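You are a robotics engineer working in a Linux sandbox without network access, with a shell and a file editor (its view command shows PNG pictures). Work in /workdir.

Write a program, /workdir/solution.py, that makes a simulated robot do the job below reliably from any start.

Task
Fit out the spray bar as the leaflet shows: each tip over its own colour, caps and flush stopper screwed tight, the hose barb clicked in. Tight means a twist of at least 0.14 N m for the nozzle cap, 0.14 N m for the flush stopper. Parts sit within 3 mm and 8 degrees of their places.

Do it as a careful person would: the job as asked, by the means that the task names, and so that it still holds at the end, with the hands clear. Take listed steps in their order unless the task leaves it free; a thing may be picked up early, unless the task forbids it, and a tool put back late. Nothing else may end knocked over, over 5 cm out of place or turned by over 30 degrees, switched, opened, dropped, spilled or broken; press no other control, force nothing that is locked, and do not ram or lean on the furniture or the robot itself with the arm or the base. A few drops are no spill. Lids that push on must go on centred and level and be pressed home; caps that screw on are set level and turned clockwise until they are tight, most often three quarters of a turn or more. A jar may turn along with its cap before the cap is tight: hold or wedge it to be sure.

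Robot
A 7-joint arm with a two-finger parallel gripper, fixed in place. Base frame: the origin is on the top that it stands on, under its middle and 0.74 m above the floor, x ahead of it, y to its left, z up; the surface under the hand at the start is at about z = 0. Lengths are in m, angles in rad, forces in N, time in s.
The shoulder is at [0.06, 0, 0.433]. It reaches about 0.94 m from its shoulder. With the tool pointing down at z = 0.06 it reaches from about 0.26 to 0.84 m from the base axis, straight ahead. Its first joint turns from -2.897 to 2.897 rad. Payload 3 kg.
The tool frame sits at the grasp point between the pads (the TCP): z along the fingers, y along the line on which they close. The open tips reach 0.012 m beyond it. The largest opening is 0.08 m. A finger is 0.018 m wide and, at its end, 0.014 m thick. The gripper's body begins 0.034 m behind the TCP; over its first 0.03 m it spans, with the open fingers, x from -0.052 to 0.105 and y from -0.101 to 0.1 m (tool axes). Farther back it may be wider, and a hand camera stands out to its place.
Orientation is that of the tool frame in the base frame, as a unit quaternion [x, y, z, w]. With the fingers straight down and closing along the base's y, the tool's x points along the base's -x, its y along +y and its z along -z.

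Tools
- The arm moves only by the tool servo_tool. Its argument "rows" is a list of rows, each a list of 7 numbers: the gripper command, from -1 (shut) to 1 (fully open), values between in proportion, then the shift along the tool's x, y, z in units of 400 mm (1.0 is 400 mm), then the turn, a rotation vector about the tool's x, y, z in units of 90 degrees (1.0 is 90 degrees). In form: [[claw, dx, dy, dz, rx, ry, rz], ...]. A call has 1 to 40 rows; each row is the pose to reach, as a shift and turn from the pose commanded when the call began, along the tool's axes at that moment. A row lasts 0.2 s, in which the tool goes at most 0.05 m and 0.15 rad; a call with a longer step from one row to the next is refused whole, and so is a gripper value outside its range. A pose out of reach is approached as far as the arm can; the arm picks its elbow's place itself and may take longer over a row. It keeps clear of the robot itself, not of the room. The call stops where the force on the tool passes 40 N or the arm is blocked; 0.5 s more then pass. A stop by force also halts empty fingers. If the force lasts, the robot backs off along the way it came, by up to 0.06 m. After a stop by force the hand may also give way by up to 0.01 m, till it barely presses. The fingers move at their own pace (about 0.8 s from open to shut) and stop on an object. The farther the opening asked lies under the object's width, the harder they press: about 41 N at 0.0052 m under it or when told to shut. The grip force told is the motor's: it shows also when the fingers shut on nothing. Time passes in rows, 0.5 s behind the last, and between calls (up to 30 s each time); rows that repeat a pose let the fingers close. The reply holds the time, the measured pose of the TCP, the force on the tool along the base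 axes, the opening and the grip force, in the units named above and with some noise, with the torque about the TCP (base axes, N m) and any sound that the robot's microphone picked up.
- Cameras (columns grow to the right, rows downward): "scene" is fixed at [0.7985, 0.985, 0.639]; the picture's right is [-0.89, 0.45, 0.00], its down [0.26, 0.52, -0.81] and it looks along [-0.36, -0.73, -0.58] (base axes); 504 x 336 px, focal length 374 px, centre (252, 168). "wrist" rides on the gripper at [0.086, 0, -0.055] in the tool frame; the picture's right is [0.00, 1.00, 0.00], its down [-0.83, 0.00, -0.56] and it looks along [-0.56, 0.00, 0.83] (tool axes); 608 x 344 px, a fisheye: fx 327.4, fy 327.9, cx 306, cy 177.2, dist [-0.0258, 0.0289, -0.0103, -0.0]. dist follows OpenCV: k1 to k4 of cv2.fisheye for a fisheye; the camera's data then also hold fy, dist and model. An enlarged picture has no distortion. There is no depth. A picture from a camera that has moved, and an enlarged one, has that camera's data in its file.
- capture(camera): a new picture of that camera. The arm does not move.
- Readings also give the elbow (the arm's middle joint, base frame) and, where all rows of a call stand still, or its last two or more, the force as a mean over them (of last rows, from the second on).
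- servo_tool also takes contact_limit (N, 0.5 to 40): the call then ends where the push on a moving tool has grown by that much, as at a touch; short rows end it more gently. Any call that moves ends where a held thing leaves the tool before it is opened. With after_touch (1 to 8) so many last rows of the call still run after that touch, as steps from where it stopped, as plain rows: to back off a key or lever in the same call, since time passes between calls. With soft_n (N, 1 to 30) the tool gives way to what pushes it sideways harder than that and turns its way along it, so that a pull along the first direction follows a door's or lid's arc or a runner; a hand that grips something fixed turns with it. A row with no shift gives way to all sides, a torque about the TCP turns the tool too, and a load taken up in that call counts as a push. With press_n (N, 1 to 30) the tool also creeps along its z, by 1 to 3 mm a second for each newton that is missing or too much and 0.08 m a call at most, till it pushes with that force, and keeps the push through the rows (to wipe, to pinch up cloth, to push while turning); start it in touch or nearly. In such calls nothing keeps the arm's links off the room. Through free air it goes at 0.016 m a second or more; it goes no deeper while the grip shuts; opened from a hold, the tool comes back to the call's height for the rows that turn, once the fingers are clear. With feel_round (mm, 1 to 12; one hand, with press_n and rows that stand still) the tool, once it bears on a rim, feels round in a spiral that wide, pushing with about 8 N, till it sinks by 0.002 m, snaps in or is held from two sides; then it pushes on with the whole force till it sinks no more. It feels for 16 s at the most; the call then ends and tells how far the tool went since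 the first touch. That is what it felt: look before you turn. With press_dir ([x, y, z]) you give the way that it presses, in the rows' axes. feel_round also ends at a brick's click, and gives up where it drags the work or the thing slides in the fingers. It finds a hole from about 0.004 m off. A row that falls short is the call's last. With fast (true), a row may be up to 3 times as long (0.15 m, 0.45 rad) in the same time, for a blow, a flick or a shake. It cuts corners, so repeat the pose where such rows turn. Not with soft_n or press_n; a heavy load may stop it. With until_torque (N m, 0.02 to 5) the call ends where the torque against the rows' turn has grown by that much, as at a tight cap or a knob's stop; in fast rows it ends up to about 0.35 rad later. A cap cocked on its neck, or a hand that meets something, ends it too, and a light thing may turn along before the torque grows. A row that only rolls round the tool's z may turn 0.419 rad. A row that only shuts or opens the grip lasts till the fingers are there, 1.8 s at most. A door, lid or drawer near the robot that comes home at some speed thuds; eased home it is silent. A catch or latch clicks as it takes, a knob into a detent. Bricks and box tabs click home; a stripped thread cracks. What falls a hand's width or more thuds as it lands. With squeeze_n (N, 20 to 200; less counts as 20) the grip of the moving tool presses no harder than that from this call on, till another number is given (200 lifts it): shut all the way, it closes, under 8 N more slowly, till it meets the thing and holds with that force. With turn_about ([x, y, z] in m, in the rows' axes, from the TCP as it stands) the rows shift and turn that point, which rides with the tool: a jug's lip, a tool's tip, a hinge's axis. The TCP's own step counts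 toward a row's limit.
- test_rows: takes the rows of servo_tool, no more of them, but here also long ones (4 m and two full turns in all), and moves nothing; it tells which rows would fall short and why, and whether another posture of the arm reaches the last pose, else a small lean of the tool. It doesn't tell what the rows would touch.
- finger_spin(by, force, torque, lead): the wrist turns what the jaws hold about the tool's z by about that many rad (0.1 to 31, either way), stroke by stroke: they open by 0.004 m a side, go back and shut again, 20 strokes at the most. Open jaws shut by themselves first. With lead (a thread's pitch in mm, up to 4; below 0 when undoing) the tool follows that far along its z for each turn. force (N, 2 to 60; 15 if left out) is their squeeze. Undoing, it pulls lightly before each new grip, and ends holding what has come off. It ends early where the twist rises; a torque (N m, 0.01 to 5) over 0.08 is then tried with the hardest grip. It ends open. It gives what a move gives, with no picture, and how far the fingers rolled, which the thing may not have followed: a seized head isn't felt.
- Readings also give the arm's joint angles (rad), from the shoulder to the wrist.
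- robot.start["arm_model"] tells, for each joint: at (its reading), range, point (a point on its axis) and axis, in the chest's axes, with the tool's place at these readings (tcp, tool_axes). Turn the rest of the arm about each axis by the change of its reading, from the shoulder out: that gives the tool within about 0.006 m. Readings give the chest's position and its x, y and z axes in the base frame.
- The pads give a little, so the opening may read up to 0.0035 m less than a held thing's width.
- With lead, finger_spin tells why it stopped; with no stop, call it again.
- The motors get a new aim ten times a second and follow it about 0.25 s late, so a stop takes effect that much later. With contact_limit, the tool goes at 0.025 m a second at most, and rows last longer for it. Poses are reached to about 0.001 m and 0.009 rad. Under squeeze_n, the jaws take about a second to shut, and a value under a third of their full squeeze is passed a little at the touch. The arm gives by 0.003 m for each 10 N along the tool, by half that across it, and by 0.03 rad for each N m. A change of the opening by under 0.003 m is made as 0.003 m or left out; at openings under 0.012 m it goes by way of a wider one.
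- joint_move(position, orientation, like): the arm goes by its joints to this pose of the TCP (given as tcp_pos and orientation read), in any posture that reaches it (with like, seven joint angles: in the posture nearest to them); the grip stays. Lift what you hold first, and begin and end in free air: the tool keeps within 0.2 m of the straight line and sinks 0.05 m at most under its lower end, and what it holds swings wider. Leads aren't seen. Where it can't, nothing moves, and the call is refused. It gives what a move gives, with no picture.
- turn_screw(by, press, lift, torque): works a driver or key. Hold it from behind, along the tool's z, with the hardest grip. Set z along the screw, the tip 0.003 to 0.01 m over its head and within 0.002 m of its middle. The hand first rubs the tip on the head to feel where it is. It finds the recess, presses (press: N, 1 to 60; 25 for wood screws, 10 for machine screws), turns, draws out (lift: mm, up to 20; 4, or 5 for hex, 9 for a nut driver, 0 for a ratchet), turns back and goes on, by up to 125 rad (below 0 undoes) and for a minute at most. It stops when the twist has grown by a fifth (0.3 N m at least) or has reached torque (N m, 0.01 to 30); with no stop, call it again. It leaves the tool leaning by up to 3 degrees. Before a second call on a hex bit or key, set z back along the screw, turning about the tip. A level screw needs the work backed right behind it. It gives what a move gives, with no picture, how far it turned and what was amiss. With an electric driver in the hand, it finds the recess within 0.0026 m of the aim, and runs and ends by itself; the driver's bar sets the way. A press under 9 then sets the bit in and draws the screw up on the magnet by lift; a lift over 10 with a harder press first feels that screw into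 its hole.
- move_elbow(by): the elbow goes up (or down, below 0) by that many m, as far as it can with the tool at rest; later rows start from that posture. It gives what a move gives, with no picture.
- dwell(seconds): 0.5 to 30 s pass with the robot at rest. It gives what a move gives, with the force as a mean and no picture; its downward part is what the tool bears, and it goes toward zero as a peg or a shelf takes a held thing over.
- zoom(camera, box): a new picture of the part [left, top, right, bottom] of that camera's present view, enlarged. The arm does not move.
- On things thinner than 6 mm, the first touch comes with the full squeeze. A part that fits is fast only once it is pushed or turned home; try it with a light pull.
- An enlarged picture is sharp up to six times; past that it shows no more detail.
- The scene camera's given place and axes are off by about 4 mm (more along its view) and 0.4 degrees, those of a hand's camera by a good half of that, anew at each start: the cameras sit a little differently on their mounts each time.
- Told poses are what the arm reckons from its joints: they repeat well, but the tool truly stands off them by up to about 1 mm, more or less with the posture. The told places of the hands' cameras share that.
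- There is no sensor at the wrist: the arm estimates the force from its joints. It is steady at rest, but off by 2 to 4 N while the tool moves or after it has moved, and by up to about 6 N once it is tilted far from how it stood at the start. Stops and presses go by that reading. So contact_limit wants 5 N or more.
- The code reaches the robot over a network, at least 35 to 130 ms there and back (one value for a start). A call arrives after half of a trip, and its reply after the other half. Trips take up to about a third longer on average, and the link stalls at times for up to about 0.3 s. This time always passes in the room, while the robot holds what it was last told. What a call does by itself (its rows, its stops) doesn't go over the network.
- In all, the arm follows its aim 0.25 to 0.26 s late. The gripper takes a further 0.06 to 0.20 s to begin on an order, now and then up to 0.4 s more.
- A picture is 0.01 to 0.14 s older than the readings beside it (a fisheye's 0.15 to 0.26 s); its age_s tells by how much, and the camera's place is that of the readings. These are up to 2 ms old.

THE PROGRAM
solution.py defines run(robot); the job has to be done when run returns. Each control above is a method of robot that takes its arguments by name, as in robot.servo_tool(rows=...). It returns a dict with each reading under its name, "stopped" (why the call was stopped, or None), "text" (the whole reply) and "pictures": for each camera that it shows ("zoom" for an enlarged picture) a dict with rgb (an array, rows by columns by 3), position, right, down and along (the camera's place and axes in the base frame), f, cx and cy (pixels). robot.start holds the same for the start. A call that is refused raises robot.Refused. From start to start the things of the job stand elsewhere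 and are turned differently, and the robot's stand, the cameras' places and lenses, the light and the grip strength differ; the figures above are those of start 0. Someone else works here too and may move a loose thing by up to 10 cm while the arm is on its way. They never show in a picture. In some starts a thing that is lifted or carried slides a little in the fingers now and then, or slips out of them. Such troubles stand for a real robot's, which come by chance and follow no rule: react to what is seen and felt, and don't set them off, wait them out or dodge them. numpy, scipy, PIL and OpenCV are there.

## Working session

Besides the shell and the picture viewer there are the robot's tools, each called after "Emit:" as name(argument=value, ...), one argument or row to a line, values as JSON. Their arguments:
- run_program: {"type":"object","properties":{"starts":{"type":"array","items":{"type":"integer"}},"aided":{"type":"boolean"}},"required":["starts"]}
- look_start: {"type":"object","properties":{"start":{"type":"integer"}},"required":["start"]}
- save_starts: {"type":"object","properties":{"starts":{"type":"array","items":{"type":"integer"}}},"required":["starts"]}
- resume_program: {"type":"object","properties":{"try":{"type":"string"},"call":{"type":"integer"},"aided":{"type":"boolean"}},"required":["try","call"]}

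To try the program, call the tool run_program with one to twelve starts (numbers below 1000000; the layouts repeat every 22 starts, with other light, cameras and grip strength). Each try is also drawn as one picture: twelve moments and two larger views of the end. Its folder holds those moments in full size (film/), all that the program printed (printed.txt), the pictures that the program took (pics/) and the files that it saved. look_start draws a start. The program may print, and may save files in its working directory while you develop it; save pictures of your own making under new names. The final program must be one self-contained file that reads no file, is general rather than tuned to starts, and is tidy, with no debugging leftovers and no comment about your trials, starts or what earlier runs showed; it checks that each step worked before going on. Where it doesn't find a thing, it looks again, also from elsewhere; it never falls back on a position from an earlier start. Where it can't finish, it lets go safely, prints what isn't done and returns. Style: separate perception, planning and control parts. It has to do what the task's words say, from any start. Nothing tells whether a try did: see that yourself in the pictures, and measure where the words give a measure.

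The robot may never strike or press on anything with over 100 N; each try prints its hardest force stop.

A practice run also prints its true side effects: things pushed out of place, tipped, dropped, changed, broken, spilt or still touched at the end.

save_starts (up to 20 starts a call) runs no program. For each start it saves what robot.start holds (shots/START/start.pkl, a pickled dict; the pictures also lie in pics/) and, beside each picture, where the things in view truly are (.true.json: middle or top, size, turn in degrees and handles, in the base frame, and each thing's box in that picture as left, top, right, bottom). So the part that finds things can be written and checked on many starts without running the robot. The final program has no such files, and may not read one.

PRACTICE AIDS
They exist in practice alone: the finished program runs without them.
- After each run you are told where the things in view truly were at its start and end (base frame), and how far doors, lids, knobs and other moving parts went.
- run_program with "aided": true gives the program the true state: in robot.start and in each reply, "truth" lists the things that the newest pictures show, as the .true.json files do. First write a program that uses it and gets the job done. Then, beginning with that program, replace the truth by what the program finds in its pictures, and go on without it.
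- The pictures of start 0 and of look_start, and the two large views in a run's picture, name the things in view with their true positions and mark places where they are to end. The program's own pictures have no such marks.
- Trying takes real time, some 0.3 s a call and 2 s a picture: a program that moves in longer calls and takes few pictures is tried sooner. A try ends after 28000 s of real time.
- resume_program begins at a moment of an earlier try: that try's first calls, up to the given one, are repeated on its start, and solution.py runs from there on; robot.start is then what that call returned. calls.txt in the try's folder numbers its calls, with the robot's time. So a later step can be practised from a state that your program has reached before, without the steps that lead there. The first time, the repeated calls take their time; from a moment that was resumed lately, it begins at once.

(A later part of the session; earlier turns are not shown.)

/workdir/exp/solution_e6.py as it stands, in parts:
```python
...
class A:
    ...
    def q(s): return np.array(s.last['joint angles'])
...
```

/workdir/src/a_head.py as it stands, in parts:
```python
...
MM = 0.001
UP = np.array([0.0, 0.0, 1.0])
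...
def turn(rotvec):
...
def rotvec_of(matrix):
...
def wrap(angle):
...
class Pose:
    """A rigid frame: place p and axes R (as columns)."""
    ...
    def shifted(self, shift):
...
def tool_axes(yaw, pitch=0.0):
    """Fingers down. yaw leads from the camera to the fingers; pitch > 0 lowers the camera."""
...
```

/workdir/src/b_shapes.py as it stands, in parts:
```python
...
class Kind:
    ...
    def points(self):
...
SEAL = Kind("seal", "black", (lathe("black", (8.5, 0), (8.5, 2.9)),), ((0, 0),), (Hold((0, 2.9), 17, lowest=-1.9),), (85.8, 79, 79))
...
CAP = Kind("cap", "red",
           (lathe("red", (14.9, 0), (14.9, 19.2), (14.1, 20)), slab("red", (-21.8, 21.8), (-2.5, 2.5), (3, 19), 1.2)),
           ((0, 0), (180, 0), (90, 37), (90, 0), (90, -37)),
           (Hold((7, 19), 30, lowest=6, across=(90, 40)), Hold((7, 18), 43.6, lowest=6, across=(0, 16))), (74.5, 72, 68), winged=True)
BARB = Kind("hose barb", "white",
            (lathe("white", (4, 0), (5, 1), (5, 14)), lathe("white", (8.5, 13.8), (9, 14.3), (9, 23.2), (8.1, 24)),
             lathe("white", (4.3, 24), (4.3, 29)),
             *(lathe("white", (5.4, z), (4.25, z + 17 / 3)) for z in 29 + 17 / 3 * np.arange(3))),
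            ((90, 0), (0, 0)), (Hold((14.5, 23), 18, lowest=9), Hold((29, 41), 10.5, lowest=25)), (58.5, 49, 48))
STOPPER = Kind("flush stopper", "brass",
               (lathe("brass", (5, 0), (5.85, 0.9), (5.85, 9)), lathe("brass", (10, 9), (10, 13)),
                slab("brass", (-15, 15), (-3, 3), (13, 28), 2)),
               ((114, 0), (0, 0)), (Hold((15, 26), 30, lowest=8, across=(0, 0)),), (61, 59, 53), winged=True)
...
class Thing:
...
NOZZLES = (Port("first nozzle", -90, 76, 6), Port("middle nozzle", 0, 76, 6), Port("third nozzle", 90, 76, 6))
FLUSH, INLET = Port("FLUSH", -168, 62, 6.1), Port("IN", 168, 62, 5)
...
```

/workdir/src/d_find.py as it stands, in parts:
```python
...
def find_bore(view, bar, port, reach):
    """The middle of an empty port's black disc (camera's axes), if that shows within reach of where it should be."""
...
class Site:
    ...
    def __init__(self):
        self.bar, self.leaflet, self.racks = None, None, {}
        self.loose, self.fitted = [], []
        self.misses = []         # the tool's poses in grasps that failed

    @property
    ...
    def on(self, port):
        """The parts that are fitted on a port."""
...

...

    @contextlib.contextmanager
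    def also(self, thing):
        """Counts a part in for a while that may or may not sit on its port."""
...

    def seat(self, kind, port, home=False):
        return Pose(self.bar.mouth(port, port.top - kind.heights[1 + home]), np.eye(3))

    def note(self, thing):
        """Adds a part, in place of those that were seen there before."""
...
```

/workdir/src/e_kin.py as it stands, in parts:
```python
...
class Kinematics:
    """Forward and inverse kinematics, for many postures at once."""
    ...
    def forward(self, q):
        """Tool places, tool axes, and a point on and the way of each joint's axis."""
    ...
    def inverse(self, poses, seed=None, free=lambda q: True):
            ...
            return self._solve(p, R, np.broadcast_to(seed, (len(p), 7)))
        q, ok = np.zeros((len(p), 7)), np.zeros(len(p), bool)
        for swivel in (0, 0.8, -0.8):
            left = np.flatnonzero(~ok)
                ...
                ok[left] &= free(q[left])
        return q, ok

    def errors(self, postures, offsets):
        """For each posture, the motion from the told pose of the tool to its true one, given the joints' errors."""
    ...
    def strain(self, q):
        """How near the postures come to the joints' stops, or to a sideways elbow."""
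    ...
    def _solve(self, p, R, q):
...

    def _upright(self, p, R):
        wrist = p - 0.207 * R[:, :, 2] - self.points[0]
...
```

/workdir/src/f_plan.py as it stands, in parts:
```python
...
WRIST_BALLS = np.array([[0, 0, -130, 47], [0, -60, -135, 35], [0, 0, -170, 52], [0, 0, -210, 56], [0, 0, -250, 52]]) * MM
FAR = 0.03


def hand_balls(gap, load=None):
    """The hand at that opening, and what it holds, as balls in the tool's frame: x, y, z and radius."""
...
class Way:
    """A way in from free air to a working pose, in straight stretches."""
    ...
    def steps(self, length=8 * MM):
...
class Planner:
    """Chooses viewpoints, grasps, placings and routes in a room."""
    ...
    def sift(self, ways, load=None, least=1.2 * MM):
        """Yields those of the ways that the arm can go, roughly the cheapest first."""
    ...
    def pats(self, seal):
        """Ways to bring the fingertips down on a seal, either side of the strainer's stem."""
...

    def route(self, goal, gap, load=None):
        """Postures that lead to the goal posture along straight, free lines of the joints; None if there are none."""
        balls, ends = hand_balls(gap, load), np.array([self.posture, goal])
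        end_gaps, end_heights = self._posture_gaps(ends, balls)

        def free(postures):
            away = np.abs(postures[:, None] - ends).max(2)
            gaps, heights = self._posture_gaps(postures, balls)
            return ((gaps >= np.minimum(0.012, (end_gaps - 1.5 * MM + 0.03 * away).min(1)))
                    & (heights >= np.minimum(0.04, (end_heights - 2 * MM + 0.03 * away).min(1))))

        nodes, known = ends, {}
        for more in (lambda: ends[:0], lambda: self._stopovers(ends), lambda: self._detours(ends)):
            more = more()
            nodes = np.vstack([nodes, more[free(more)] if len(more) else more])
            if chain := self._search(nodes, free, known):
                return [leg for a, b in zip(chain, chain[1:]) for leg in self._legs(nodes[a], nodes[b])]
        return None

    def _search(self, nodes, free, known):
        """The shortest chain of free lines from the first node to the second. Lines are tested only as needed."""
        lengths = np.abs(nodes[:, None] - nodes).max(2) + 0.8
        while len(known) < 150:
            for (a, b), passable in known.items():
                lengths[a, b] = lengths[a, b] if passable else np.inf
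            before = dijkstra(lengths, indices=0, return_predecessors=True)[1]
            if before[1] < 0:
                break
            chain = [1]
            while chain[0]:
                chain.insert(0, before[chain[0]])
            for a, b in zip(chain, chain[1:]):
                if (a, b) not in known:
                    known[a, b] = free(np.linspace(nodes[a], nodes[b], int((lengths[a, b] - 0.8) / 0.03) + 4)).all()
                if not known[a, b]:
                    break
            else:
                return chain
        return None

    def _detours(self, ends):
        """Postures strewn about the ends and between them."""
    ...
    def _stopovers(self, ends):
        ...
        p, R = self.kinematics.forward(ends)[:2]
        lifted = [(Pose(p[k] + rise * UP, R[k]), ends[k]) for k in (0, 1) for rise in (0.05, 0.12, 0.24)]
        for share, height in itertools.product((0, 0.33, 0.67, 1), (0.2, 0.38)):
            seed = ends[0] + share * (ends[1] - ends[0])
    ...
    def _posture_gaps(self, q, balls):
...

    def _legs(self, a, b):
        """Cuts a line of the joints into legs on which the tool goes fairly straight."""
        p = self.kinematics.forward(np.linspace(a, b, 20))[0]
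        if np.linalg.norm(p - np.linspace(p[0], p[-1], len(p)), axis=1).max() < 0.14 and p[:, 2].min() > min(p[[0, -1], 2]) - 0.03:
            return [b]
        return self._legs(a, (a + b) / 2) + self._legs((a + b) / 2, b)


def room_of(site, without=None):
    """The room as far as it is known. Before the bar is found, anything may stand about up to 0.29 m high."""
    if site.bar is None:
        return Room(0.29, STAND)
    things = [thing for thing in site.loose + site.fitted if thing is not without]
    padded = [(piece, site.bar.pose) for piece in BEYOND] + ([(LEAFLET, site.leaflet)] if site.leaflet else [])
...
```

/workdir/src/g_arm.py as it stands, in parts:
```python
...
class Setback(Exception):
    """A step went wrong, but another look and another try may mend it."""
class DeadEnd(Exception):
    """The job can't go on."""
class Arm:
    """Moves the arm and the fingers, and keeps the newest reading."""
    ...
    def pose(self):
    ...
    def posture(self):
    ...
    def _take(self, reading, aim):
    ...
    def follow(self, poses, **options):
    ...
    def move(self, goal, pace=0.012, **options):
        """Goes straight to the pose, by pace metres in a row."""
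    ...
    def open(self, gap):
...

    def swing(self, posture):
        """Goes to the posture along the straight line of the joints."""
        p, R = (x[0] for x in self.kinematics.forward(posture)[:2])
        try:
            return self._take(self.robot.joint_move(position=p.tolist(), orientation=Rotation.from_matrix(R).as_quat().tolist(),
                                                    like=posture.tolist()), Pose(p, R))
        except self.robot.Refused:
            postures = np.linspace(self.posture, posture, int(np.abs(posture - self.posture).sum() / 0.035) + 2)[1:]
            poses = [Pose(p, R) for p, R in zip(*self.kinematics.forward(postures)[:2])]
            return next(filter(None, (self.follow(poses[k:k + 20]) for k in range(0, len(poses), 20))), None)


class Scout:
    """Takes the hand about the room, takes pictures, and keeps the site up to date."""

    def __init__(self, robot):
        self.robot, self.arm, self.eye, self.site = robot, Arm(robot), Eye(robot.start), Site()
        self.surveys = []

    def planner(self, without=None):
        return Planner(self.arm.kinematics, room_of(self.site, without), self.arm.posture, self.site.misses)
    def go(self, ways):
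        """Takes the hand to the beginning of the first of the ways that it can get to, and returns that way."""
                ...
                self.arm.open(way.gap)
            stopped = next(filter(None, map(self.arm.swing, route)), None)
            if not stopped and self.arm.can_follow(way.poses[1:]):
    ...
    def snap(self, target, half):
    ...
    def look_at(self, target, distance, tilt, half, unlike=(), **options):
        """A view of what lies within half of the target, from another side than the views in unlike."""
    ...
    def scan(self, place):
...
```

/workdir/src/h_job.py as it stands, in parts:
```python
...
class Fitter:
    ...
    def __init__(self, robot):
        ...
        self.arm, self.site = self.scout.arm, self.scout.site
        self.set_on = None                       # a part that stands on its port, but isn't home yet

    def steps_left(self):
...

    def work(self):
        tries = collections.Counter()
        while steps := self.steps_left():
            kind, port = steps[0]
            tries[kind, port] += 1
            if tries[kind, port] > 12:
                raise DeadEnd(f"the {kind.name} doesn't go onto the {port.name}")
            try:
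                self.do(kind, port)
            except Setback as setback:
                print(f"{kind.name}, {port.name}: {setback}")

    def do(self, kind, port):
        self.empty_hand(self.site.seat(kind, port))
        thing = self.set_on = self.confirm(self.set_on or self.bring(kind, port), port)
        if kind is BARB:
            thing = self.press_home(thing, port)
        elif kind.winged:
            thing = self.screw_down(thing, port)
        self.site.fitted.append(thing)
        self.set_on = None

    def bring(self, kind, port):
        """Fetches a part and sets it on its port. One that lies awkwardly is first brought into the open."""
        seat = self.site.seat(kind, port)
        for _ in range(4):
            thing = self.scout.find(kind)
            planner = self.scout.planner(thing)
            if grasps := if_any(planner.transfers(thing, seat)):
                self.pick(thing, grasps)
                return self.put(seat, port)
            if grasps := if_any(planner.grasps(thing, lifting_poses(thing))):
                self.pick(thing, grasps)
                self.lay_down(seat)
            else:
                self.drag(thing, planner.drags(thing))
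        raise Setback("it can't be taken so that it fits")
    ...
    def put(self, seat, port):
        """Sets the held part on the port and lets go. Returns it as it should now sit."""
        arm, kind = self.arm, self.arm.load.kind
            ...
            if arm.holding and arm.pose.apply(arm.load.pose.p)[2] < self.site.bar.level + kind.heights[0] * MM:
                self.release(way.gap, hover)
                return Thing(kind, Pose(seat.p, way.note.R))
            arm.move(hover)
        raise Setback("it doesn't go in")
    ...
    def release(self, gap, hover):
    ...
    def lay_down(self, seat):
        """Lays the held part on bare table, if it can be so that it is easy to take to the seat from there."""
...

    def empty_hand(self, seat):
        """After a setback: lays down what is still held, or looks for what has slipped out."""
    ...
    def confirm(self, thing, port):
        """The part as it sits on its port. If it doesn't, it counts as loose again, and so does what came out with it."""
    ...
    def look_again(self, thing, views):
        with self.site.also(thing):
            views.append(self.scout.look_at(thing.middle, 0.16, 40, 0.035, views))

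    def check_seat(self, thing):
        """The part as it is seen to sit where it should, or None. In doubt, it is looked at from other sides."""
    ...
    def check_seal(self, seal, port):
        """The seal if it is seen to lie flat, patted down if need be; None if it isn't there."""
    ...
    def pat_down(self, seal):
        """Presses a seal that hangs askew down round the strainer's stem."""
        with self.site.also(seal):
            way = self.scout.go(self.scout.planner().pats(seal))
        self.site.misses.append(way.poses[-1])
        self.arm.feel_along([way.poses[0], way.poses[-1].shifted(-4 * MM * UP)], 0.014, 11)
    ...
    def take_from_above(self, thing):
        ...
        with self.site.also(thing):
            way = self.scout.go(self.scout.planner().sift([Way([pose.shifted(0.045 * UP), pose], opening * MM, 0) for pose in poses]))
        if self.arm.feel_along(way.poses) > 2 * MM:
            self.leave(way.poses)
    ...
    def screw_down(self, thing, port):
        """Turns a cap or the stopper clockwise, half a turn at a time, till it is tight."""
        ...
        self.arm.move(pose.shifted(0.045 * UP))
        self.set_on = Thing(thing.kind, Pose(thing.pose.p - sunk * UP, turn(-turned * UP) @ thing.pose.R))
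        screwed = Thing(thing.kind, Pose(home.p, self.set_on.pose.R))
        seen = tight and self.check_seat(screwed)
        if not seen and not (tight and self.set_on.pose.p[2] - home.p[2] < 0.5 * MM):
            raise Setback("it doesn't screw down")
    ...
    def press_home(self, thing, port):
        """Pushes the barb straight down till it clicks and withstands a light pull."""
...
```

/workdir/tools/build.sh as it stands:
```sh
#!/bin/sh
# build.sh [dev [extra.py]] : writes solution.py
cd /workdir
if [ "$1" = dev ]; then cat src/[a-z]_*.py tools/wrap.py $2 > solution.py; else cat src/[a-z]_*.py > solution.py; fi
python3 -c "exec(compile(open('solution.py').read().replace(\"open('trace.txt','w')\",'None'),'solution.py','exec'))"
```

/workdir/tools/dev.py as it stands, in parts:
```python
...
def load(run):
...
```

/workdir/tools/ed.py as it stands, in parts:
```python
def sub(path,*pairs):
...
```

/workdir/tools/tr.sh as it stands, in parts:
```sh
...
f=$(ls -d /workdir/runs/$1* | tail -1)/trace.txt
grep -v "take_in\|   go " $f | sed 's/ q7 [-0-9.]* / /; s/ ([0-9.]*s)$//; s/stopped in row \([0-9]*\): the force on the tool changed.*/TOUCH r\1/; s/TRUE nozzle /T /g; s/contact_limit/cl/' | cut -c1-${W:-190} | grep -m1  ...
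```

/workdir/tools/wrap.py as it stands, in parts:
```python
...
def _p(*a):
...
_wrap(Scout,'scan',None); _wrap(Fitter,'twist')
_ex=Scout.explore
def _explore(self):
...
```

```bash
cd /workdir && export PYTHONPATH=$PYTHONPATH:. && python - <<'E'
from tools.ed import sub
sub('src/e_kin.py',
('        q, ok = np.zeros((len(p), 7)), np.zeros(len(p), bool)\n','        return q, ok\n\n    def errors'),
'''        q, strain = np.zeros((len(p), 7)), np.full(len(p), np.inf)
        for swivel, flip in ((0, 0), (0, 2.4), (0, -2.4), (0.8, 0), (-0.8, 0)):
            left = np.flatnonzero(strain > 0.4)
            if len(left):
                found, ok = self._solve(p[left], R[left], self._guess(p[left], R[left], swivel, flip))
                better = ok & free(found) & (self.strain(found) < strain[left])
                q[left[better]], strain[left[better]] = found[better], self.strain(found[better])
''' ) if 0 else None
E
cat tools/ed.py; cat tools/seals.py; python tools/seals.py 027 | head -70
```

```text
def sub(path,*pairs):
    path='/workdir/src/'+path if '/' not in path else path; s=open(path).read()
    for a,b in zip(pairs[::2],pairs[1::2]):
        if isinstance(a,tuple):
            i=s.index(a[0]); j=s.index(a[1],i+1) if a[1] else len(s); s=s[:i]+b+s[j:]
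        else:
            assert s.count(a)==1,(s.count(a),a); s=s.replace(a,b)
    open(path,'w').write(s)
import glob,re,sys
for r in sorted(glob.glob('/workdir/runs/%s*'%sys.argv[1])):
    L=open(r+'/trace.txt').read().split('\n'); on=False; out=''
    for l in L:
        if l.startswith('>> do '):
            if on: print(r[-3:],out)
            on=l.startswith('>> do seal'); out=''; stage=''
        if not on: continue
        if l.startswith('>> pick'): out+=' fl'+re.search(r'fl([-\d.]+)',l)[1]; stage='pick'
        elif l.startswith('>> put'): stage='put'
        elif l.startswith('>> pat'): out+=' PAT'; stage=''
        elif l.startswith('>> setback'): out+=' !'; stage=''
        elif l.startswith('>> '): stage=''
        elif stage=='pick' and l.startswith('   go'): out+=' p'+re.search(r'pitch([-\d]+)',l)[1]
        elif stage=='pick' and 'squeeze' in l: out+=' g'+re.search(r'gap ([\d.]+)',l)[1]
        elif l.startswith('   in hand'): out+=' m'+re.search(r' m([\d.]+)>',l)[1][1:]+re.sub(r'\s+',' ',re.search(r'moved (.*\])',l)[1]).replace('[ ','[').replace('] [','|')
        elif stage=='put' and l.startswith('   feel_along'): out+=' =>%.1f'%(1000*float(re.search(r'-> ([\d.]+)',l)[1]))
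    if on: print(r[-3:],out)
121  fl14.8 p-0 g15.4 m.00[-0.1 -0. -1.9|-1.7 0.4 -0.2] m.00[-0. 0. 0.1|-0.3 0.2 -0.1] =>3.0 m.00[-0. -0. 0.|0. 0.2 -0.2] =>3.4 m.00[-0. -0. 0.|-0.2 0.4 -0.2] =>0.0 m.00[-0. 0. -0.|0.1 0.1 -0.1] =>4.1 m.00[-0. -0. 0.|0. 0.1 -0.1] =>0.0
121  fl14.8 p-0 g15.4 m.00[-0. 0. -1.5|3.2 0. -0.1] m.00[-0. 0. 0.|0.4 -0. -0.1] =>0.0
121  fl14.8 p-0 g16.1 m.96[-0. -0.1 -2. |-7.8 0.3 -0.4] m.00[-0. 0. 0.1|-2.4 0.2 -0.5] =>0.0
122  fl15.3 p12 g16.2 m.00[-0. 0.1 -1.6|6.5 0.1 -0.7] m.95[-0. -0. 0.1|0.8 0.1 0. ] =>0.0
122  fl15.3 p-36 g15.4 m.00[-0. -0. -0.5|-0.1 0. 0.1] m.90[-0. -0. -0.1|-0.1 0. -0. ] =>0.0
122  fl15.3 p-0 g15.7 m.00[-0. 0. -0.8|-2.2 0.3 -0.1] m.00[-0. 0. 0.|-0.3 0.2 -0.1] =>0.0
123  fl14.8 p-0 g15.0 m.00[-0. 0. -1.|0.8 0. 0.1] m.88[-0. -0. 0.|-0.1 0. 0.1] =>0.0
123  fl14.8 p-0 g15.6 m.00[-0. -0. -1.4|-1.9 0.2 0. ] m.00[-0. -0. 0.1|-0.3 0.1 -0.2] =>0.0
123  fl14.8 p-0 g16.0 m.00[-0. 0. -0.4|-3.5 0.2 -0.1] m.00[-0. 0. 0.1|-0.5 0.1 -0.1] =>0.0
124  fl15.1 p24 g15.5 m.81[-0. -0.1 -0.2|-1.4 0.5 0.2] m.00[0. 0.1 -0.4|-0.4 -0.8 0.5] =>3.1
124  fl15.1 p-0 g15.1 m.00[0. 0. -1.4|7.1 -0.2 -0.5] m.00[0. 0. 0.|1.3 -0.2 -0.4] =>0.0
124  fl15.1 p-0 g15.1 m.00[0. -0.1 -1.5|-8.8 -0.3 0.7] m.00[0. -0. -0.|-1.9 -0.2 0.7] =>0.0
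125  fl15.2 p-0 g15.8 m.00[-0. 0.1 -1.8|3.1 0.2 0.1] m.90[-0. 0. 0.1|0.5 0.2 0.1] =>0.0
125  fl15.2 p-0 g15.1 m.00[-0. 0. -0.6|-0.9 0. -0. ] m.00[-0. 0. 0.|-0.2 -0. -0. ] =>0.0
125  fl15.2 p-0 g15.8 m.00[-0. 0.1 -0.8|6.4 0.4 0.6] m.00[-0. -0. 0.1|1. 0.3 0.4] =>0.0
126  fl15.1 p-0 g16.1 m.00[-0. 0. -0.4|3.3 0.4 0.3] m.79[-0. -0. 0.1|0.4 0.3 0.2] =>4.2 PAT
126  fl15.1 p-0 g15.8 m.00[-0. 0.1 -1.5|8.9 -0. -0.1] m.00[-0. -0. 0.1|1.9 0. -0.1] =>0.0
126  fl15.1 p12 g16.1 m.00[-0. 0. -0.|5.4 -0.1 -0.9] m.00[-0. -0. 0.1|0.5 -0.1 -0.2] =>0.0 PAT
127  fl14.7 p12 g15.2 m.00[-0. -0. -0.8|-4.3 0.4 0.1] m.00[-0. 0. 0.1|-0.6 0.3 -0.2] =>3.5 m.00[-0. 0. 0.|-0.1 0.2 -0.2] =>1.1
127  fl14.7 p-0 g15.1 m.00[-0.1 0. -2. |-2.3 0.7 -0.3] m.00[-0.1 0. 0.1|-0.8 0.5 -0.4] =>3.3 m.00[-0. 0. -0.|-0.1 0.4 -0.3] =>3.8 m.00[-0. -0. 0.|0. 0.3 -0.3] =>0.0
127  fl14.7 p-0 g15.1 m.00[-0. 0. -0.4|-1. 0.4 -0.1] m.00[-0. 0. 0.|-0.2 0.3 -0.1] =>0.0
128  fl15.3 p-0 g15.4 m.00[-0. 0. 0.1|3.3 0.4 0.4] m.00[-0. 0. 0.|0.4 0.3 0.3] =>0.0
128  fl15.3 p12 g15.6 m.00[-0. 0. -0.4|-2. 0.2 0.1] m.00[-0. 0. 0.|-0.2 0.2 -0.1] =>3.1
128  fl15.3 p-24 g15.8 m.00[-0. 0.1 -0.5|-5.1 0.2 -1.6] m.00[-0. -0.1 0.1|-2.8 0.2 -1.1] =>0.0
129  fl15.0 p-0 g15.8 m.00[-0. 0.1 -0.8|3.4 0.2 0.2] m.00[-0. -0. 0.1|0.5 0.2 0.1] =>0.0
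129  fl15.0 p-0 g15.8 m.00[-0. 0. -0.|-3. 0.2 -0.1] m.00[0. 0. -0.|-0.4 -0.5 0.4] =>0.0
129  fl15.0 p-0 g15.8 m.00[-0.1 -0.1 -1.3|-6.6 0.5 -0.7] m.00[-0. 0. 0.1|-1.3 0.3 -0.7] =>0.0
130  fl15.1 p-0 g15.1 m.00[-0. -0.1 -1.4|-2.5 -0.1 0.1] m.00[-0. -0. 0.|-0.4 -0. 0.1] =>0.0
130  fl15.1 p12 g16.0 m.00[-0. 0. -1.8|-3.5 0.3 0.3] m.00[-0.1 -0. -0.4|-0.2 2.9 0. ] =>0.0 m.00[0.2 -0. -0.7|-5.3 20. -0.8] =>0.0 m.00[0. -0. -0.|0.2 -0.3 0.6] =>0.0 m.00[-0. -0. -0.3|-1.4 -6.5 0.4] =>0.0 m.00[-0. -0. 0.|0.1 -0. 0.1] =>0.0 m.00[-0. -0. 0.|-0.1 -0. 0. ] =>0.0 m.00[-0. 0. 0.|0.2 -0. -0. ] =>0.0 PAT
130  fl15.1 p-36 g15.4 m.00[0. -0.1 0.1|0.4 -0. 0.2] m.84[-0.1 0.1 0.2|-0.2 0.1 0. ] =>0.0
131  fl15.4 p-36 g15.2 m.00[0. 0.1 -0.7|-1.1 -0. -0.6] m.95[-0. 0. -0.2|-0.3 -0. -0.1] =>0.0
131  fl15.4 p12 g15.5 m.00[-0.1 0.1 -2.6|-14.6 2.1 0.2] m.00[-0. 0. 0.|-0.1 -0. 0.1] =>0.0
131  fl15.3 p-0 g16.0 m.00[-0. 0.1 -1.1|5.7 0.3 0.3] m.00[-0. 0. 0.|0.8 0.2 0.3] =>0.0
```

```bash
cd /workdir && export PYTHONPATH=$PYTHONPATH:. && cp -r src /tmp/src_027 && python - <<'E'
from tools.ed import sub
sub('e_kin.py',
('        q, ok = np.zeros((len(p), 7)), np.zeros(len(p), bool)\n','\n    def errors'),
'''        q, strain = np.zeros((len(p), 7)), np.full(len(p), np.inf)
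        for swivel, flip in ((0, 0), (0, 2.4), (0, -2.4), (0.8, 0), (-0.8, 0)):
            left = np.flatnonzero(strain > 0.4)
            if len(left):
                found, ok = self._solve(p[left], R[left], self._guess(p[left], R[left], swivel, flip))
                better = ok & free(found) & (self.strain(found) < strain[left])
                q[left[better]], strain[left[better]] = found[better], self.strain(found[better])
        return q, strain < np.inf
''',
('    def _upright(self, p, R):',None),
'''    def _guess(self, p, R, swivel, flip):
        """Rough postures for the poses, with the elbow swung aside by swivel and the wrist turned over by flip."""
        wrist = p - 0.207 * R[:, :, 2] - self.points[0]
        swing = np.arctan2(wrist[:, 1], wrist[:, 0])
        out = np.clip((np.hypot(wrist[:, 0], wrist[:, 1]) - 0.25) / 0.5, 0, 1)
        yaw = np.arctan2(-R[:, 1, 0], -R[:, 0, 0])
        middle = (self.low[6] + self.high[6]) / 2
        bend = 0.1 if flip else 0.4 + 0.6 * out
        return np.stack(np.broadcast_arrays(swing - 0.7 * swivel, 0.4 if flip else 1.3 * out - 0.2, swivel, 2.85 - 1.9 * out,
                                            flip - 0.5 * swivel, bend, middle + wrap(swing - yaw - flip - middle)), 1)
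''')
sub('f_plan.py',
'FAR = 0.03\n','FAR = 0.03\nHIGH = 0.17                  # from this height on, a joint move may stray as far as it can without touching the bar\n',
('    def route(self','    def _detours'),
'''    def route(self, goal, gap, load=None):
        """Legs that lead to the goal posture along straight, free lines of the joints; None if there are none.

        A leg is the posture at its end, and whether the tool is to be steered there rather than swung by a joint move.
        """
        balls, ends = hand_balls(gap, load), np.array([self.posture, goal])
        end_gaps, end_heights = self._posture_gaps(ends, balls)

        def free(postures):
            away = np.abs(postures[:, None] - ends).max(2)
            gaps, heights = self._posture_gaps(postures, balls)
            return ((gaps >= np.minimum(0.012, (end_gaps - 1.5 * MM + 0.03 * away).min(1)))
                    & (heights >= np.minimum(0.04, (end_heights - 2 * MM + 0.03 * away).min(1))))

        nodes, known = ends, {}
        for source in (self._stopovers, self._detours):
            more = source(ends)
            nodes = np.vstack([nodes, more[free(more)] if len(more) else more])
            if chain := self._search(nodes, free, known):
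                return [leg for a, b in zip(chain, chain[1:]) for leg in self._legs(nodes[a], nodes[b])]
        return None

    def _manners(self, q):
        """For each two postures: whether one is low, and whether steering the tool leads from the one to about the other."""
        low = self.kinematics.forward(q)[0][:, 2] < HIGH
        return low[:, None] | low, np.all(np.abs(q[:, None] - q)[..., [2, 4]] < [0.4, 0.8], axis=-1)

    def _search(self, nodes, free, known):
        """The best chain of free lines from the first node to the second. Lines are tested only as needed."""
        lengths, (low, steerable) = np.abs(nodes[:, None] - nodes).max(2), self._manners(nodes)
        costs = lengths + 0.8 + 10 * (low & ~steerable)
        while len(known) < 150:
            for (a, b), passable in known.items():
                costs[a, b] = costs[a, b] if passable else np.inf
            before = dijkstra(costs, indices=0, return_predecessors=True)[1]
            if before[1] < 0:
                break
            chain = [1]
            while chain[0]:
                chain.insert(0, before[chain[0]])
            for a, b in zip(chain, chain[1:]):
                if (a, b) not in known:
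                    known[a, b] = free(np.linspace(nodes[a], nodes[b], int(lengths[a, b] / 0.03) + 4)).all()
                if not known[a, b]:
                    break
            else:
                return chain
        return None

''',
'''for k in (0, 1) for rise in (0.05, 0.12, 0.24)]''','''for k in (0, 1)
                  for rise in (0.04, max(HIGH + 2 * MM - p[k, 2], 0.08), 0.24)]''',
('    def _legs(self','\n\ndef room_of'),
'''    def _legs(self, a, b):
        """A low line is steered if it can be, else cut into short joint moves. Others are cut till the tool goes fairly straight."""
        low, steerable = (manner[0, 1] for manner in self._manners(np.array([a, b])))
        if low:
            return [(b, True)] if steerable else [(q, False) for q in np.linspace(a, b, int(np.abs(b - a).max() / 0.6) + 2)[1:]]
        p = self.kinematics.forward(np.linspace(a, b, 20))[0]
        if np.linalg.norm(p - np.linspace(p[0], p[-1], len(p)), axis=1).max() < 0.14 and p[:, 2].min() > min(p[[0, -1], 2]) - 0.03:
            return [(b, False)]
        return self._legs(a, (a + b) / 2) + self._legs((a + b) / 2, b)
''',
'for thing in site.loose + site.fitted if','for thing in (*site.loose, *site.fitted, *site.unchecked.values()) if')
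sub('g_arm.py',
('    def swing(self','\n\nclass Scout'),
'''    def swing(self, posture):
        """Goes to the posture by a joint move."""
        p, R = (x[0] for x in self.kinematics.forward(posture)[:2])
        try:
            return self._take(self.robot.joint_move(position=p.tolist(), orientation=Rotation.from_matrix(R).as_quat().tolist(),
                                                    like=posture.tolist()), Pose(p, R))
        except self.robot.Refused:
            return self.steer(posture)

    def steer(self, posture):
        """Takes the tool along the path that it has on the straight line of the joints to the posture."""
        p, R = self.kinematics.forward(np.linspace(self.posture, posture, 31))[:2]
        strides = max(np.linalg.norm(np.diff(p, axis=0), axis=1).max() / 0.025, np.linalg.norm(rotvec_of(R[1:] @ R[:-1].transpose(0, 2, 1)), axis=1).max() / 0.11)
        poses = list(map(Pose, *self.kinematics.forward(np.linspace(self.posture, posture, int(30 * strides) + 2)[1:])[:2]))
        return next(filter(None, (self.follow(poses[k:k + 25]) for k in range(0, len(poses), 25))), None)

    def travel(self, legs):
        """Goes a route's legs; tells why it stopped short, if it did."""
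        return next(filter(None, (self.steer(posture) if steered else self.swing(posture) for posture, steered in legs)), None)
''',
'stopped = next(filter(None, map(self.arm.swing, route)), None)','stopped = self.arm.travel(route)')
sub('d_find.py',
'''        self.loose, self.fitted = [], []
''','''        self.loose, self.fitted = [], []
        self.unchecked = {}      # for a port, the part on top of it that isn't yet known to be home
''',
('    @contextlib.contextmanager\n    def also','    def seat('),
'''    def distrust(self):
        """Counts the parts that lie loosely on top of the nozzles as unchecked again."""
        for port in NOZZLES:
            parts = self.on(port)
            if parts and parts[-1].kind is not CAP and port not in self.unchecked:
                self.fitted.remove(self.unchecked.setdefault(port, parts[-1]))

''')
sub('h_job.py',
'''        self.set_on = None                       # a part that stands on its port, but isn't home yet
''','',
('    def work(self)','    def bring'),
'''    def work(self):
        setbacks, troubled = collections.Counter(), False
        while steps := self.steps_left():
            kind, port = steps[0]
            try:
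                (self.recover if troubled else self.do)(kind, port)
                troubled = False
            except Setback as setback:
                print(f"{kind.name}, {port.name}: {setback}")
                setbacks[kind, port], troubled = setbacks[kind, port] + 1, True
            if setbacks[kind, port] > 12:
                raise DeadEnd(f"the {kind.name} doesn't go onto the {port.name}")

    def do(self, kind, port):
        if port in self.site.unchecked:
            self.look_again(self.site.unchecked[port], [])
        else:
            self.bring(kind, port)
        thing = self.confirm(port)
        if kind is BARB:
            thing = self.press_home(thing, port)
        elif kind.winged:
            thing = self.screw_down(thing, port)
        del self.site.unchecked[port]
        self.site.fitted.append(thing)

    def recover(self, kind, port):
        """After a setback: lays down what is still held, or looks for what has slipped out. What lies on the nozzles may have suffered."""
        if self.arm.holding:
            self.lay_down(self.site.seat(kind, port))
        elif self.arm.load:
            self.arm.load = None
            self.scout.scan(self.arm.pose.p)
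        self.site.distrust()

''',
'''"""Sets the held part on the port and lets go. Returns it as it should now sit."""''','''"""Sets the held part on the port and lets go."""''',
'''                self.release(way.gap, hover)
                return Thing(kind, Pose(seat.p, way.note.R))
''','''                self.site.unchecked[port] = Thing(kind, Pose(seat.p, way.note.R))
                return self.release(way.gap, hover)
''',
('    def empty_hand','    def check_seat'),
'''    def confirm(self, port):
        """The unchecked part as it sits on its port. If it doesn't, it counts as loose again, and so does what came out with it."""
        thing = self.site.unchecked[port]
        if seated := self.check_seal(thing, port) if thing.kind is SEAL else self.check_seat(thing):
            self.site.unchecked[port] = seated
            return seated
        del self.site.unchecked[port]
        if find_bore(self.scout.snap(thing.middle, 0.035), self.site.bar, port, MM) is not None:
            self.site.fitted = [other for other in self.site.fitted if other not in self.site.on(port)]
        self.site.note(thing)
        self.scout.scan(thing.middle)
        raise Setback("it doesn't sit right")

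    def look_again(self, thing, views):
        views.append(self.scout.look_at(thing.middle, 0.16, 40, 0.035, views))

''',
'''        with self.site.also(seal):
            way = self.scout.go(self.scout.planner().pats(seal))
''','''        way = self.scout.go(self.scout.planner().pats(seal))
''',
'''        with self.site.also(thing):
            way = self.scout.go(self.scout.planner().sift([Way([pose.shifted(0.045 * UP), pose], opening * MM, 0) for pose in poses]))
''','''        way = self.scout.go(self.scout.planner().sift([Way([pose.shifted(0.045 * UP), pose], opening * MM, 0) for pose in poses]))
''',
'''        self.set_on = Thing(thing.kind, Pose(thing.pose.p - sunk * UP, turn(-turned * UP) @ thing.pose.R))
        screwed = Thing(thing.kind, Pose(home.p, self.set_on.pose.R))
''','''        reckoned = self.site.unchecked[port] = Thing(thing.kind, Pose(thing.pose.p - sunk * UP, turn(-turned * UP) @ thing.pose.R))
        screwed = Thing(thing.kind, Pose(home.p, reckoned.pose.R))
''',
'self.set_on.pose.p[2] - home.p[2] < 0.5 * MM','reckoned.pose.p[2] - home.p[2] < 0.5 * MM')
E
grep -n "set_on\|\.also\|_upright" src/[a-z]_*.py tools/*.py; cat > /tmp/c.py <<'E'
exec(open('tools/dev.py').read())
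for run,n in(('027_start125',113),('027_start129',112)):
    G,eye,site,V=load(run); v=V(n); kin=Kinematics(G['start']); q0=G['views'][n]['q']
    for yaw in range(0,180,30):
        thing=site.unchecked[FLUSH]=Thing(STOPPER,Pose(site.seat(STOPPER,FLUSH).p,turn(np.radians(yaw)*UP)))
        pl=Planner(kin,room_of(site),q0,[]); t=time.time()
        poses=[Pose(thing.pose.p+27*MM*UP,tool_axes(np.radians(yaw+a))) for a in(0,180)]
        for w in pl.sift([Way([p.shifted(0.045*UP),p],0.044,0) for p in poses]):
            r=pl.route(w.posture,0.044); print(yaw,np.round(w.posture,2),'%.1f'%w.cost,r and [(int(s),round(kin.forward(q)[0][0,2],2)) for q,s in r],'%.1fs'%(time.time()-t))
E
python /tmp/c.py
```

```text
0 [-0.13  0.31  0.19  2.73  2.65 -0.12  0.55] 0.4 [(1, np.float64(0.36)), (0, np.float64(0.23)), (0, np.float64(0.17)), (1, np.float64(0.13))] 0.3s
0 [-0.13  0.31  0.2   2.73  2.65 -0.12 -2.59] 0.5 [(1, np.float64(0.2)), (0, np.float64(0.17)), (0, np.float64(0.14)), (0, np.float64(0.13)), (0, np.float64(0.13)), (0, np.float64(0.14)), (0, np.float64(0.17)), (1, np.float64(0.13))] 0.4s
30 [-0.13  0.31  0.19  2.73  2.65 -0.12  0.02] 0.4 [(1, np.float64(0.36)), (0, np.float64(0.23)), (0, np.float64(0.17)), (1, np.float64(0.13))] 0.2s
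30 [-0.13  0.31  0.2   2.73  2.65 -0.12 -3.12] 0.6 [(1, np.float64(0.2)), (0, np.float64(0.17)), (0, np.float64(0.14)), (0, np.float64(0.13)), (0, np.float64(0.13)), (0, np.float64(0.14)), (0, np.float64(0.17)), (1, np.float64(0.13))] 0.4s
60 [-0.13  0.31  0.18  2.72  2.69 -0.13 -0.56] 0.5 [(1, np.float64(0.2)), (0, np.float64(0.15)), (0, np.float64(0.13)), (0, np.float64(0.14)), (0, np.float64(0.17)), (1, np.float64(0.13))] 0.1s
60 [-0.13  0.3   0.24  2.75  2.52 -0.12 -3.47] 0.7 [(1, np.float64(0.2)), (0, np.float64(0.16)), (0, np.float64(0.13)), (0, np.float64(0.11)), (0, np.float64(0.11)), (0, np.float64(0.11)), (0, np.float64(0.13))] 0.4s
90 [-0.13  0.31  0.19  2.73  2.65 -0.12 -1.02] 0.4 [(1, np.float64(0.2)), (0, np.float64(0.15)), (0, np.float64(0.13)), (0, np.float64(0.14)), (0, np.float64(0.17)), (1, np.float64(0.13))] 0.2s
90 [-0.08  0.31 -0.2   2.73 -2.65 -0.13  0.82] 0.6 [(1, np.float64(0.2)), (0, np.float64(0.16)), (0, np.float64(0.14)), (0, np.float64(0.13)), (0, np.float64(0.14)), (0, np.float64(0.15)), (0, np.float64(0.17)), (1, np.float64(0.13))] 0.3s
120 [-0.13  0.31  0.19  2.73  2.65 -0.12 -1.55] 0.4 [(1, np.float64(0.2)), (0, np.float64(0.15)), (0, np.float64(0.13)), (0, np.float64(0.14)), (0, np.float64(0.17)), (1, np.float64(0.13))] 0.1s
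120 [-0.13  0.31  0.2   2.73  2.65 -0.13  1.59] 0.4 [(1, np.float64(0.36)), (0, np.float64(0.23)), (0, np.float64(0.17)), (1, np.float64(0.13))] 0.3s
150 [-0.13  0.31  0.19  2.73  2.65 -0.12  1.07] 0.4 [(1, np.float64(0.36)), (0, np.float64(0.23)), (0, np.float64(0.17)), (1, np.float64(0.13))] 0.2s
150 [-0.13  0.31  0.19  2.73  2.65 -0.12 -2.07] 0.5 [(1, np.float64(0.2)), (0, np.float64(0.15)), (0, np.float64(0.13)), (0, np.float64(0.14)), (0, np.float64(0.17)), (1, np.float64(0.13))] 0.4s
0 [ 0.18  0.31  0.21  2.72  2.64 -0.13  0.87] 0.5 [(1, np.float64(0.2)), (0, np.float64(0.12)), (0, np.float64(0.1)), (0, np.float64(0.12)), (0, np.float64(0.17)), (1, np.float64(0.13))] 0.1s
0 [ 0.18  0.31  0.21  2.72  2.64 -0.13 -2.27] 0.5 [(1, np.float64(0.36)), (0, np.float64(0.21)), (0, np.float64(0.17)), (1, np.float64(0.13))] 0.3s
30 [ 0.18  0.31  0.21  2.72  2.64 -0.13  0.35] 0.5 [(1, np.float64(0.2)), (0, np.float64(0.14)), (0, np.float64(0.1)), (0, np.float64(0.1)), (0, np.float64(0.11)), (0, np.float64(0.15)), (0, np.float64(0.2)), (1, np.float64(0.13))] 0.2s
30 [ 0.18  0.31  0.21  2.72  2.64 -0.13 -2.79] 0.5 [(1, np.float64(0.36)), (0, np.float64(0.21)), (0, np.float64(0.17)), (1, np.float64(0.13))] 0.4s
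60 [ 0.18  0.31  0.21  2.72  2.64 -0.13 -0.17] 0.5 [(1, np.float64(0.2)), (0, np.float64(0.14)), (0, np.float64(0.1)), (0, np.float64(0.1)), (0, np.float64(0.11)), (0, np.float64(0.15)), (0, np.float64(0.2)), (1, np.float64(0.13))] 0.2s
60 [ 0.18  0.31  0.21  2.72  2.64 -0.13 -3.32] 0.6 [(1, np.float64(0.36)), (0, np.float64(0.21)), (0, np.float64(0.17)), (1, np.float64(0.13))] 0.4s
90 [ 0.18  0.31  0.19  2.71  2.7  -0.13 -0.77] 0.6 [(1, np.float64(0.2)), (0, np.float64(0.13)), (0, np.float64(0.1)), (0, np.float64(0.09)), (0, np.float64(0.11)), (0, np.float64(0.14)), (0, np.float64(0.2)), (1, np.float64(0.13))] 0.2s
90 [ 0.46  0.24  0.12  2.9   1.91 -0.03 -2.91] 0.9 [(1, np.float64(0.36)), (0, np.float64(0.3)), (0, np.float64(0.24)), (0, np.float64(0.18)), (0, np.float64(0.14)), (0, np.float64(0.13)), (0, np.float64(0.13))] 0.7s
120 [ 0.18  0.31  0.21  2.72  2.64 -0.13 -1.22] 0.5 [(1, np.float64(0.2)), (0, np.float64(0.14)), (0, np.float64(0.1)), (0, np.float64(0.1)), (0, np.float64(0.11)), (0, np.float64(0.15)), (0, np.float64(0.2)), (1, np.float64(0.13))] 0.2s
120 [ 0.18  0.31  0.19  2.71  2.69 -0.13  1.85] 0.7 [(1, np.float64(0.2)), (0, np.float64(0.12)), (0, np.float64(0.1)), (0, np.float64(0.12)), (0, np.float64(0.17)), (1, np.float64(0.13))] 0.3s
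150 [ 0.18  0.31  0.21  2.72  2.64 -0.13 -1.75] 0.5 [(1, np.float64(0.36)), (0, np.float64(0.21)), (0, np.float64(0.17)), (1, np.float64(0.13))] 0.2s
150 [ 0.18  0.31  0.21  2.72  2.64 -0.13  1.4 ] 0.5 [(1, np.float64(0.2)), (0, np.float64(0.12)), (0, np.float64(0.1)), (0, np.float64(0.12)), (0, np.float64(0.17)), (1, np.float64(0.13))] 0.3s
```

```bash
cd /workdir && export PYTHONPATH=$PYTHONPATH:. && python - <<'E'
from tools.ed import sub
sub('f_plan.py',
('    def _manners(self','    def _search'),
'''    def _manners(self, q):
        """For each two postures: whether their line runs low, and whether steering the tool along it leads to about its end."""
        heights = self.kinematics.forward((q[:, None] + q).reshape(-1, 7) / 2)[0][:, 2].reshape(len(q), -1)
        low = np.diag(heights) < HIGH
        return low[:, None] | low | (heights < HIGH - 0.01), np.all(np.abs(q[:, None] - q)[..., [2, 4]] < [0.4, 0.8], axis=-1)

''')
sub('h_job.py',
'''        del self.site.unchecked[port]
        if find_bore''','''        if find_bore''',
'''        self.site.note(thing)
        self.scout.scan(thing.middle)
''','''        self.scout.scan(thing.middle)
        self.site.note(self.site.unchecked.pop(port))
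''')
E
python /tmp/c.py | sed 's/np.float64//g' | cut -c1-170 | head -12
show(){ n=$(grep -n ">> do seal $2" runs/027_start$1/trace.txt | head -1 | cut -d: -f1); sed -n "$n,$((n+$3))p" runs/027_start$1/trace.txt | grep -A100 -m1 ">> pick" | grep -v "test_rows" | sed 's/TRUE nozzle strainer/S/; s/TRUE rubber seal/R/; s/Mz [-0-9.]* //; s/q7 [-0-9.]* //; s/  */ /g' | cut -c1-190; }; show 121 first 52
```

```text
0 [-0.13  0.31  0.19  2.73  2.65 -0.12  0.55] 0.4 [(1, (0.36)), (0, (0.23)), (0, (0.17)), (1, (0.13))] 0.1s
0 [-0.13  0.31  0.2   2.73  2.65 -0.12 -2.59] 0.5 [(1, (0.36)), (0, (0.23)), (0, (0.17)), (1, (0.13))] 0.3s
30 [-0.13  0.31  0.19  2.73  2.65 -0.12  0.02] 0.4 [(1, (0.36)), (0, (0.23)), (0, (0.17)), (1, (0.13))] 0.1s
30 [-0.13  0.31  0.2   2.73  2.65 -0.12 -3.12] 0.6 [(1, (0.38)), (0, (0.34)), (0, (0.2)), (1, (0.13))] 0.2s
60 [-0.13  0.31  0.18  2.72  2.69 -0.13 -0.56] 0.5 [(1, (0.36)), (0, (0.23)), (0, (0.17)), (1, (0.13))] 0.1s
60 [-0.13  0.3   0.24  2.75  2.52 -0.12 -3.47] 0.7 [(1, (0.2)), (0, (0.16)), (0, (0.13)), (0, (0.11)), (0, (0.11)), (0, (0.11)), (0, (0.13))] 0.4s
90 [-0.13  0.31  0.19  2.73  2.65 -0.12 -1.02] 0.4 [(1, (0.36)), (0, (0.23)), (0, (0.17)), (1, (0.13))] 0.1s
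90 [-0.08  0.31 -0.2   2.73 -2.65 -0.13  0.82] 0.6 [(1, (0.36)), (0, (0.21)), (0, (0.17)), (1, (0.13))] 0.3s
120 [-0.13  0.31  0.19  2.73  2.65 -0.12 -1.55] 0.4 [(1, (0.36)), (0, (0.23)), (0, (0.17)), (1, (0.13))] 0.1s
120 [-0.13  0.31  0.2   2.73  2.65 -0.13  1.59] 0.4 [(1, (0.36)), (0, (0.23)), (0, (0.17)), (1, (0.13))] 0.2s
150 [-0.13  0.31  0.19  2.73  2.65 -0.12  1.07] 0.4 [(1, (0.36)), (0, (0.23)), (0, (0.17)), (1, (0.13))] 0.1s
150 [-0.13  0.31  0.19  2.73  2.65 -0.12 -2.07] 0.5 [(1, (0.36)), (0, (0.25)), (0, (0.2)), (1, (0.13))] 0.2s
>> pick <seal [820.2 -45.2 16.2] fl14.8 tilt0 yaw-0 m0.97> chain
 #119 servo 1 t231 [823.4 -42.2 101. ] F [-1.8, -0.3, -1.1] gap 28.8 (1.4s)
 #120 joint 0 t233 [820.2 -45.4 85.8] F [-1.0, 0.0, 0.6] gap 28.8 qerr0.03 (1.3s)
 go chain -> <way [820.2 -45.2 25.7] c2.7 pitch-0 yaw30 n2 gap29> (2.8s)
 #122 view 44 R [0.82, -0.045, 0.017] tilt0 yaw-180.0 z[0.015, 0.018]
 fit [<view 44>] <seal [820.5 -45.1 16.2] fl14.7 tilt1 yaw-0 m1.00> moved [ 0.3 0.1 -0. ]
 #123 servo 21 {'contact_limit': 7} t238 [820.4 -45.5 25. ] F [0.3, -1.2, -0.1] gap 28.8 (3.2s)
 feel_along [[820.5 -45.1 85.7] [820.5 -45.1 25.7]] -> 0.0000 (3.2s)
 #124 servo 1 {'squeeze_n': 20} t239 [820.3 -45.5 24.9] F [0.2, -1.0, -0.1] gap 15.4 (1.7s)
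 #125 servo 5 t241 [819.9 -45.5 84.6] F [-0.8, 1.2, -0.9] gap 15.4 (2.6s)
 #126 view 45 R [0.821, -0.045, 0.077] tilt2 yaw-169.0 z[0.075, 0.079]
 in hand <seal [820.2 -45.2 77.8] fl76.0 tilt2 yaw0 m1.00> moved [-0.1 -0. -1.9] [-1.7 0.4 -0.2] (0.0s)
>> put [360.2 -65. 78.6] first nozzle
 #127 joint 0 t246 [360.6 -64.8 137.6] F [0.2, -1.9, -2.1] gap 15.3 qerr0.04 (7.5s)
 go generator -> <way [360.4 -64.8 92.3] c2.4 pitch1 yaw-90 n2 gap23> (8.2s)
 #129 view 46 R [0.36, -0.065, 0.13] tilt1 yaw71.0 z[0.128, 0.132]
 in hand <seal [360.5 -64.9 130.4] fl128.9 tilt1 yaw-120 m1.00> moved [-0. 0. 0.1] [-0.3 0.2 -0.1] (0.0s)
 #130 servo 19 {'contact_limit': 9} t250 [360.7 -64.7 94.6] F [-0.2, 0.2, -0.4] gap 15.1 ['stopped in row 19: the force on the tool changed by as much as was asked; the commanded pose now li
 feel_along [[360.5 -64.7 137.4] [360.5 -64.7 91.9]] 0.0116 9 -> 0.0030 (6.9s)
 #131 servo 4 t252 [359.7 -64.3 137.5] F [0.2, -0.2, -1.0] gap 15.1 (2.4s)
 #132 view 47 R [0.359, -0.065, 0.13] tilt2 yaw71.0 z[0.128, 0.131]
 in hand <seal [359.5 -64.5 130.3] fl128.9 tilt0 yaw-120 m1.00> moved [-0. -0. 0.] [ 0. 0.2 -0.2] (0.0s)
 #133 servo 19 {'contact_limit': 9} t257 [360.8 -66.3 95. ] F [-1.0, 0.1, 0.9] gap 15.1 ['stopped in row 19: the force on the tool changed by as much as was asked; the commanded pose now lie
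 feel_along [[360.5 -65.8 137.4] [360.5 -65.8 91.9]] 0.0116 9 -> 0.0034 (8.6s)
 #134 servo 4 t258 [359.1 -65.6 136.9] F [-0.5, 0.0, 0.4] gap 15.1 (2.6s)
 #135 view 48 R [0.359, -0.066, 0.129] tilt1 yaw70.0 z[0.128, 0.131]
 in hand <seal [358.9 -65.8 129.7] fl128.2 tilt1 yaw-120 m1.00> moved [-0. -0. 0.] [-0.2 0.4 -0.2] (0.0s)
 #136 servo 19 {'contact_limit': 9} t263 [359.9 -63.8 94.9] F [0.7, -1.0, 7.6] gap 15.1 (7.7s)
 feel_along [[360.5 -63.5 137.4] [360.5 -63.5 91.9]] 0.0116 9 -> 0.0000 (7.7s)
 #137 servo 4 t264 [359.8 -63.5 133.7] F [-1.3, -1.1, -1.1] gap 15.1 (2.6s)
 #138 view 49 R [0.359, -0.064, 0.126] tilt1 yaw70.0 z[0.124, 0.128]
 in hand <seal [359.6 -63.8 126.5] fl125.0 tilt0 yaw-120 m1.00> moved [-0. 0. -0.] [ 0.1 0.1 -0.1] (0.0s)
 #139 servo 19 {'contact_limit': 9} t269 [361.7 -64.6 95.7] F [0.0, -0.7, 1.0] gap 15.1 ['stopped in row 19: the force on the tool changed by as much as was asked; the commanded pose now lie
 feel_along [[361.6 -64.6 137.3] [361.6 -64.6 91.8]] 0.0116 9 -> 0.0041 (7.7s)
 #140 servo 4 t271 [361.2 -64.9 136.6] F [-1.3, 1.0, 0.1] gap 15.1 (2.9s)
 #141 view 50 R [0.361, -0.065, 0.129] tilt2 yaw70.0 z[0.127, 0.131]
 in hand <seal [361. -65.3 129.4] fl127.9 tilt0 yaw-120 m1.00> moved [-0. -0. 0.] [ 0. 0.1 -0.1] (0.0s)
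 #142 servo 19 {'contact_limit': 9} t276 [359.3 -65.2 91.7] F [-0.6, 0.8, 1.1] gap 15.1 (8.3s)
 feel_along [[359.4 -64.5 137.4] [359.4 -64.5 91.9]] 0.0116 9 -> 0.0000 (8.3s)
 #143 servo 1 t276 [359.3 -65.3 91.6] F [-1.0, 0.4, 0.0] gap 23.2 (1.9s)
 #144 servo 5 t278 [359. -64.6 137.4] F [-1.7, -0.8, -0.8] gap 23.2 (1.3s)
>> check_seal <seal [360.2 -65. 80. ] fl78.6 tilt0 yaw-120 m1.00> first nozzle
 #145 view 51 S [0.36, -0.065, 0.071] tilt0 yaw10.0 z[0.054, 0.087] R [0.36, -0.065, 0.081] tilt0 yaw69.0 z[0.079, 0.082]
```

```bash
cd /workdir && python - <<'E'
from tools.ed import sub
sub('tools/wrap.py','''_ex=Scout.explore''','''_steer=Arm.steer
def steer(self,q):
    a=self.posture; r=_steer(self,q); _p('   steer dq',np.round(q-a,2),'qoff %.2f'%np.abs(self.posture-q).max(),r or ''); return r
Arm.steer=steer
_ex=Scout.explore''')
E
tools/build.sh dev
```

```text
(no output)
```

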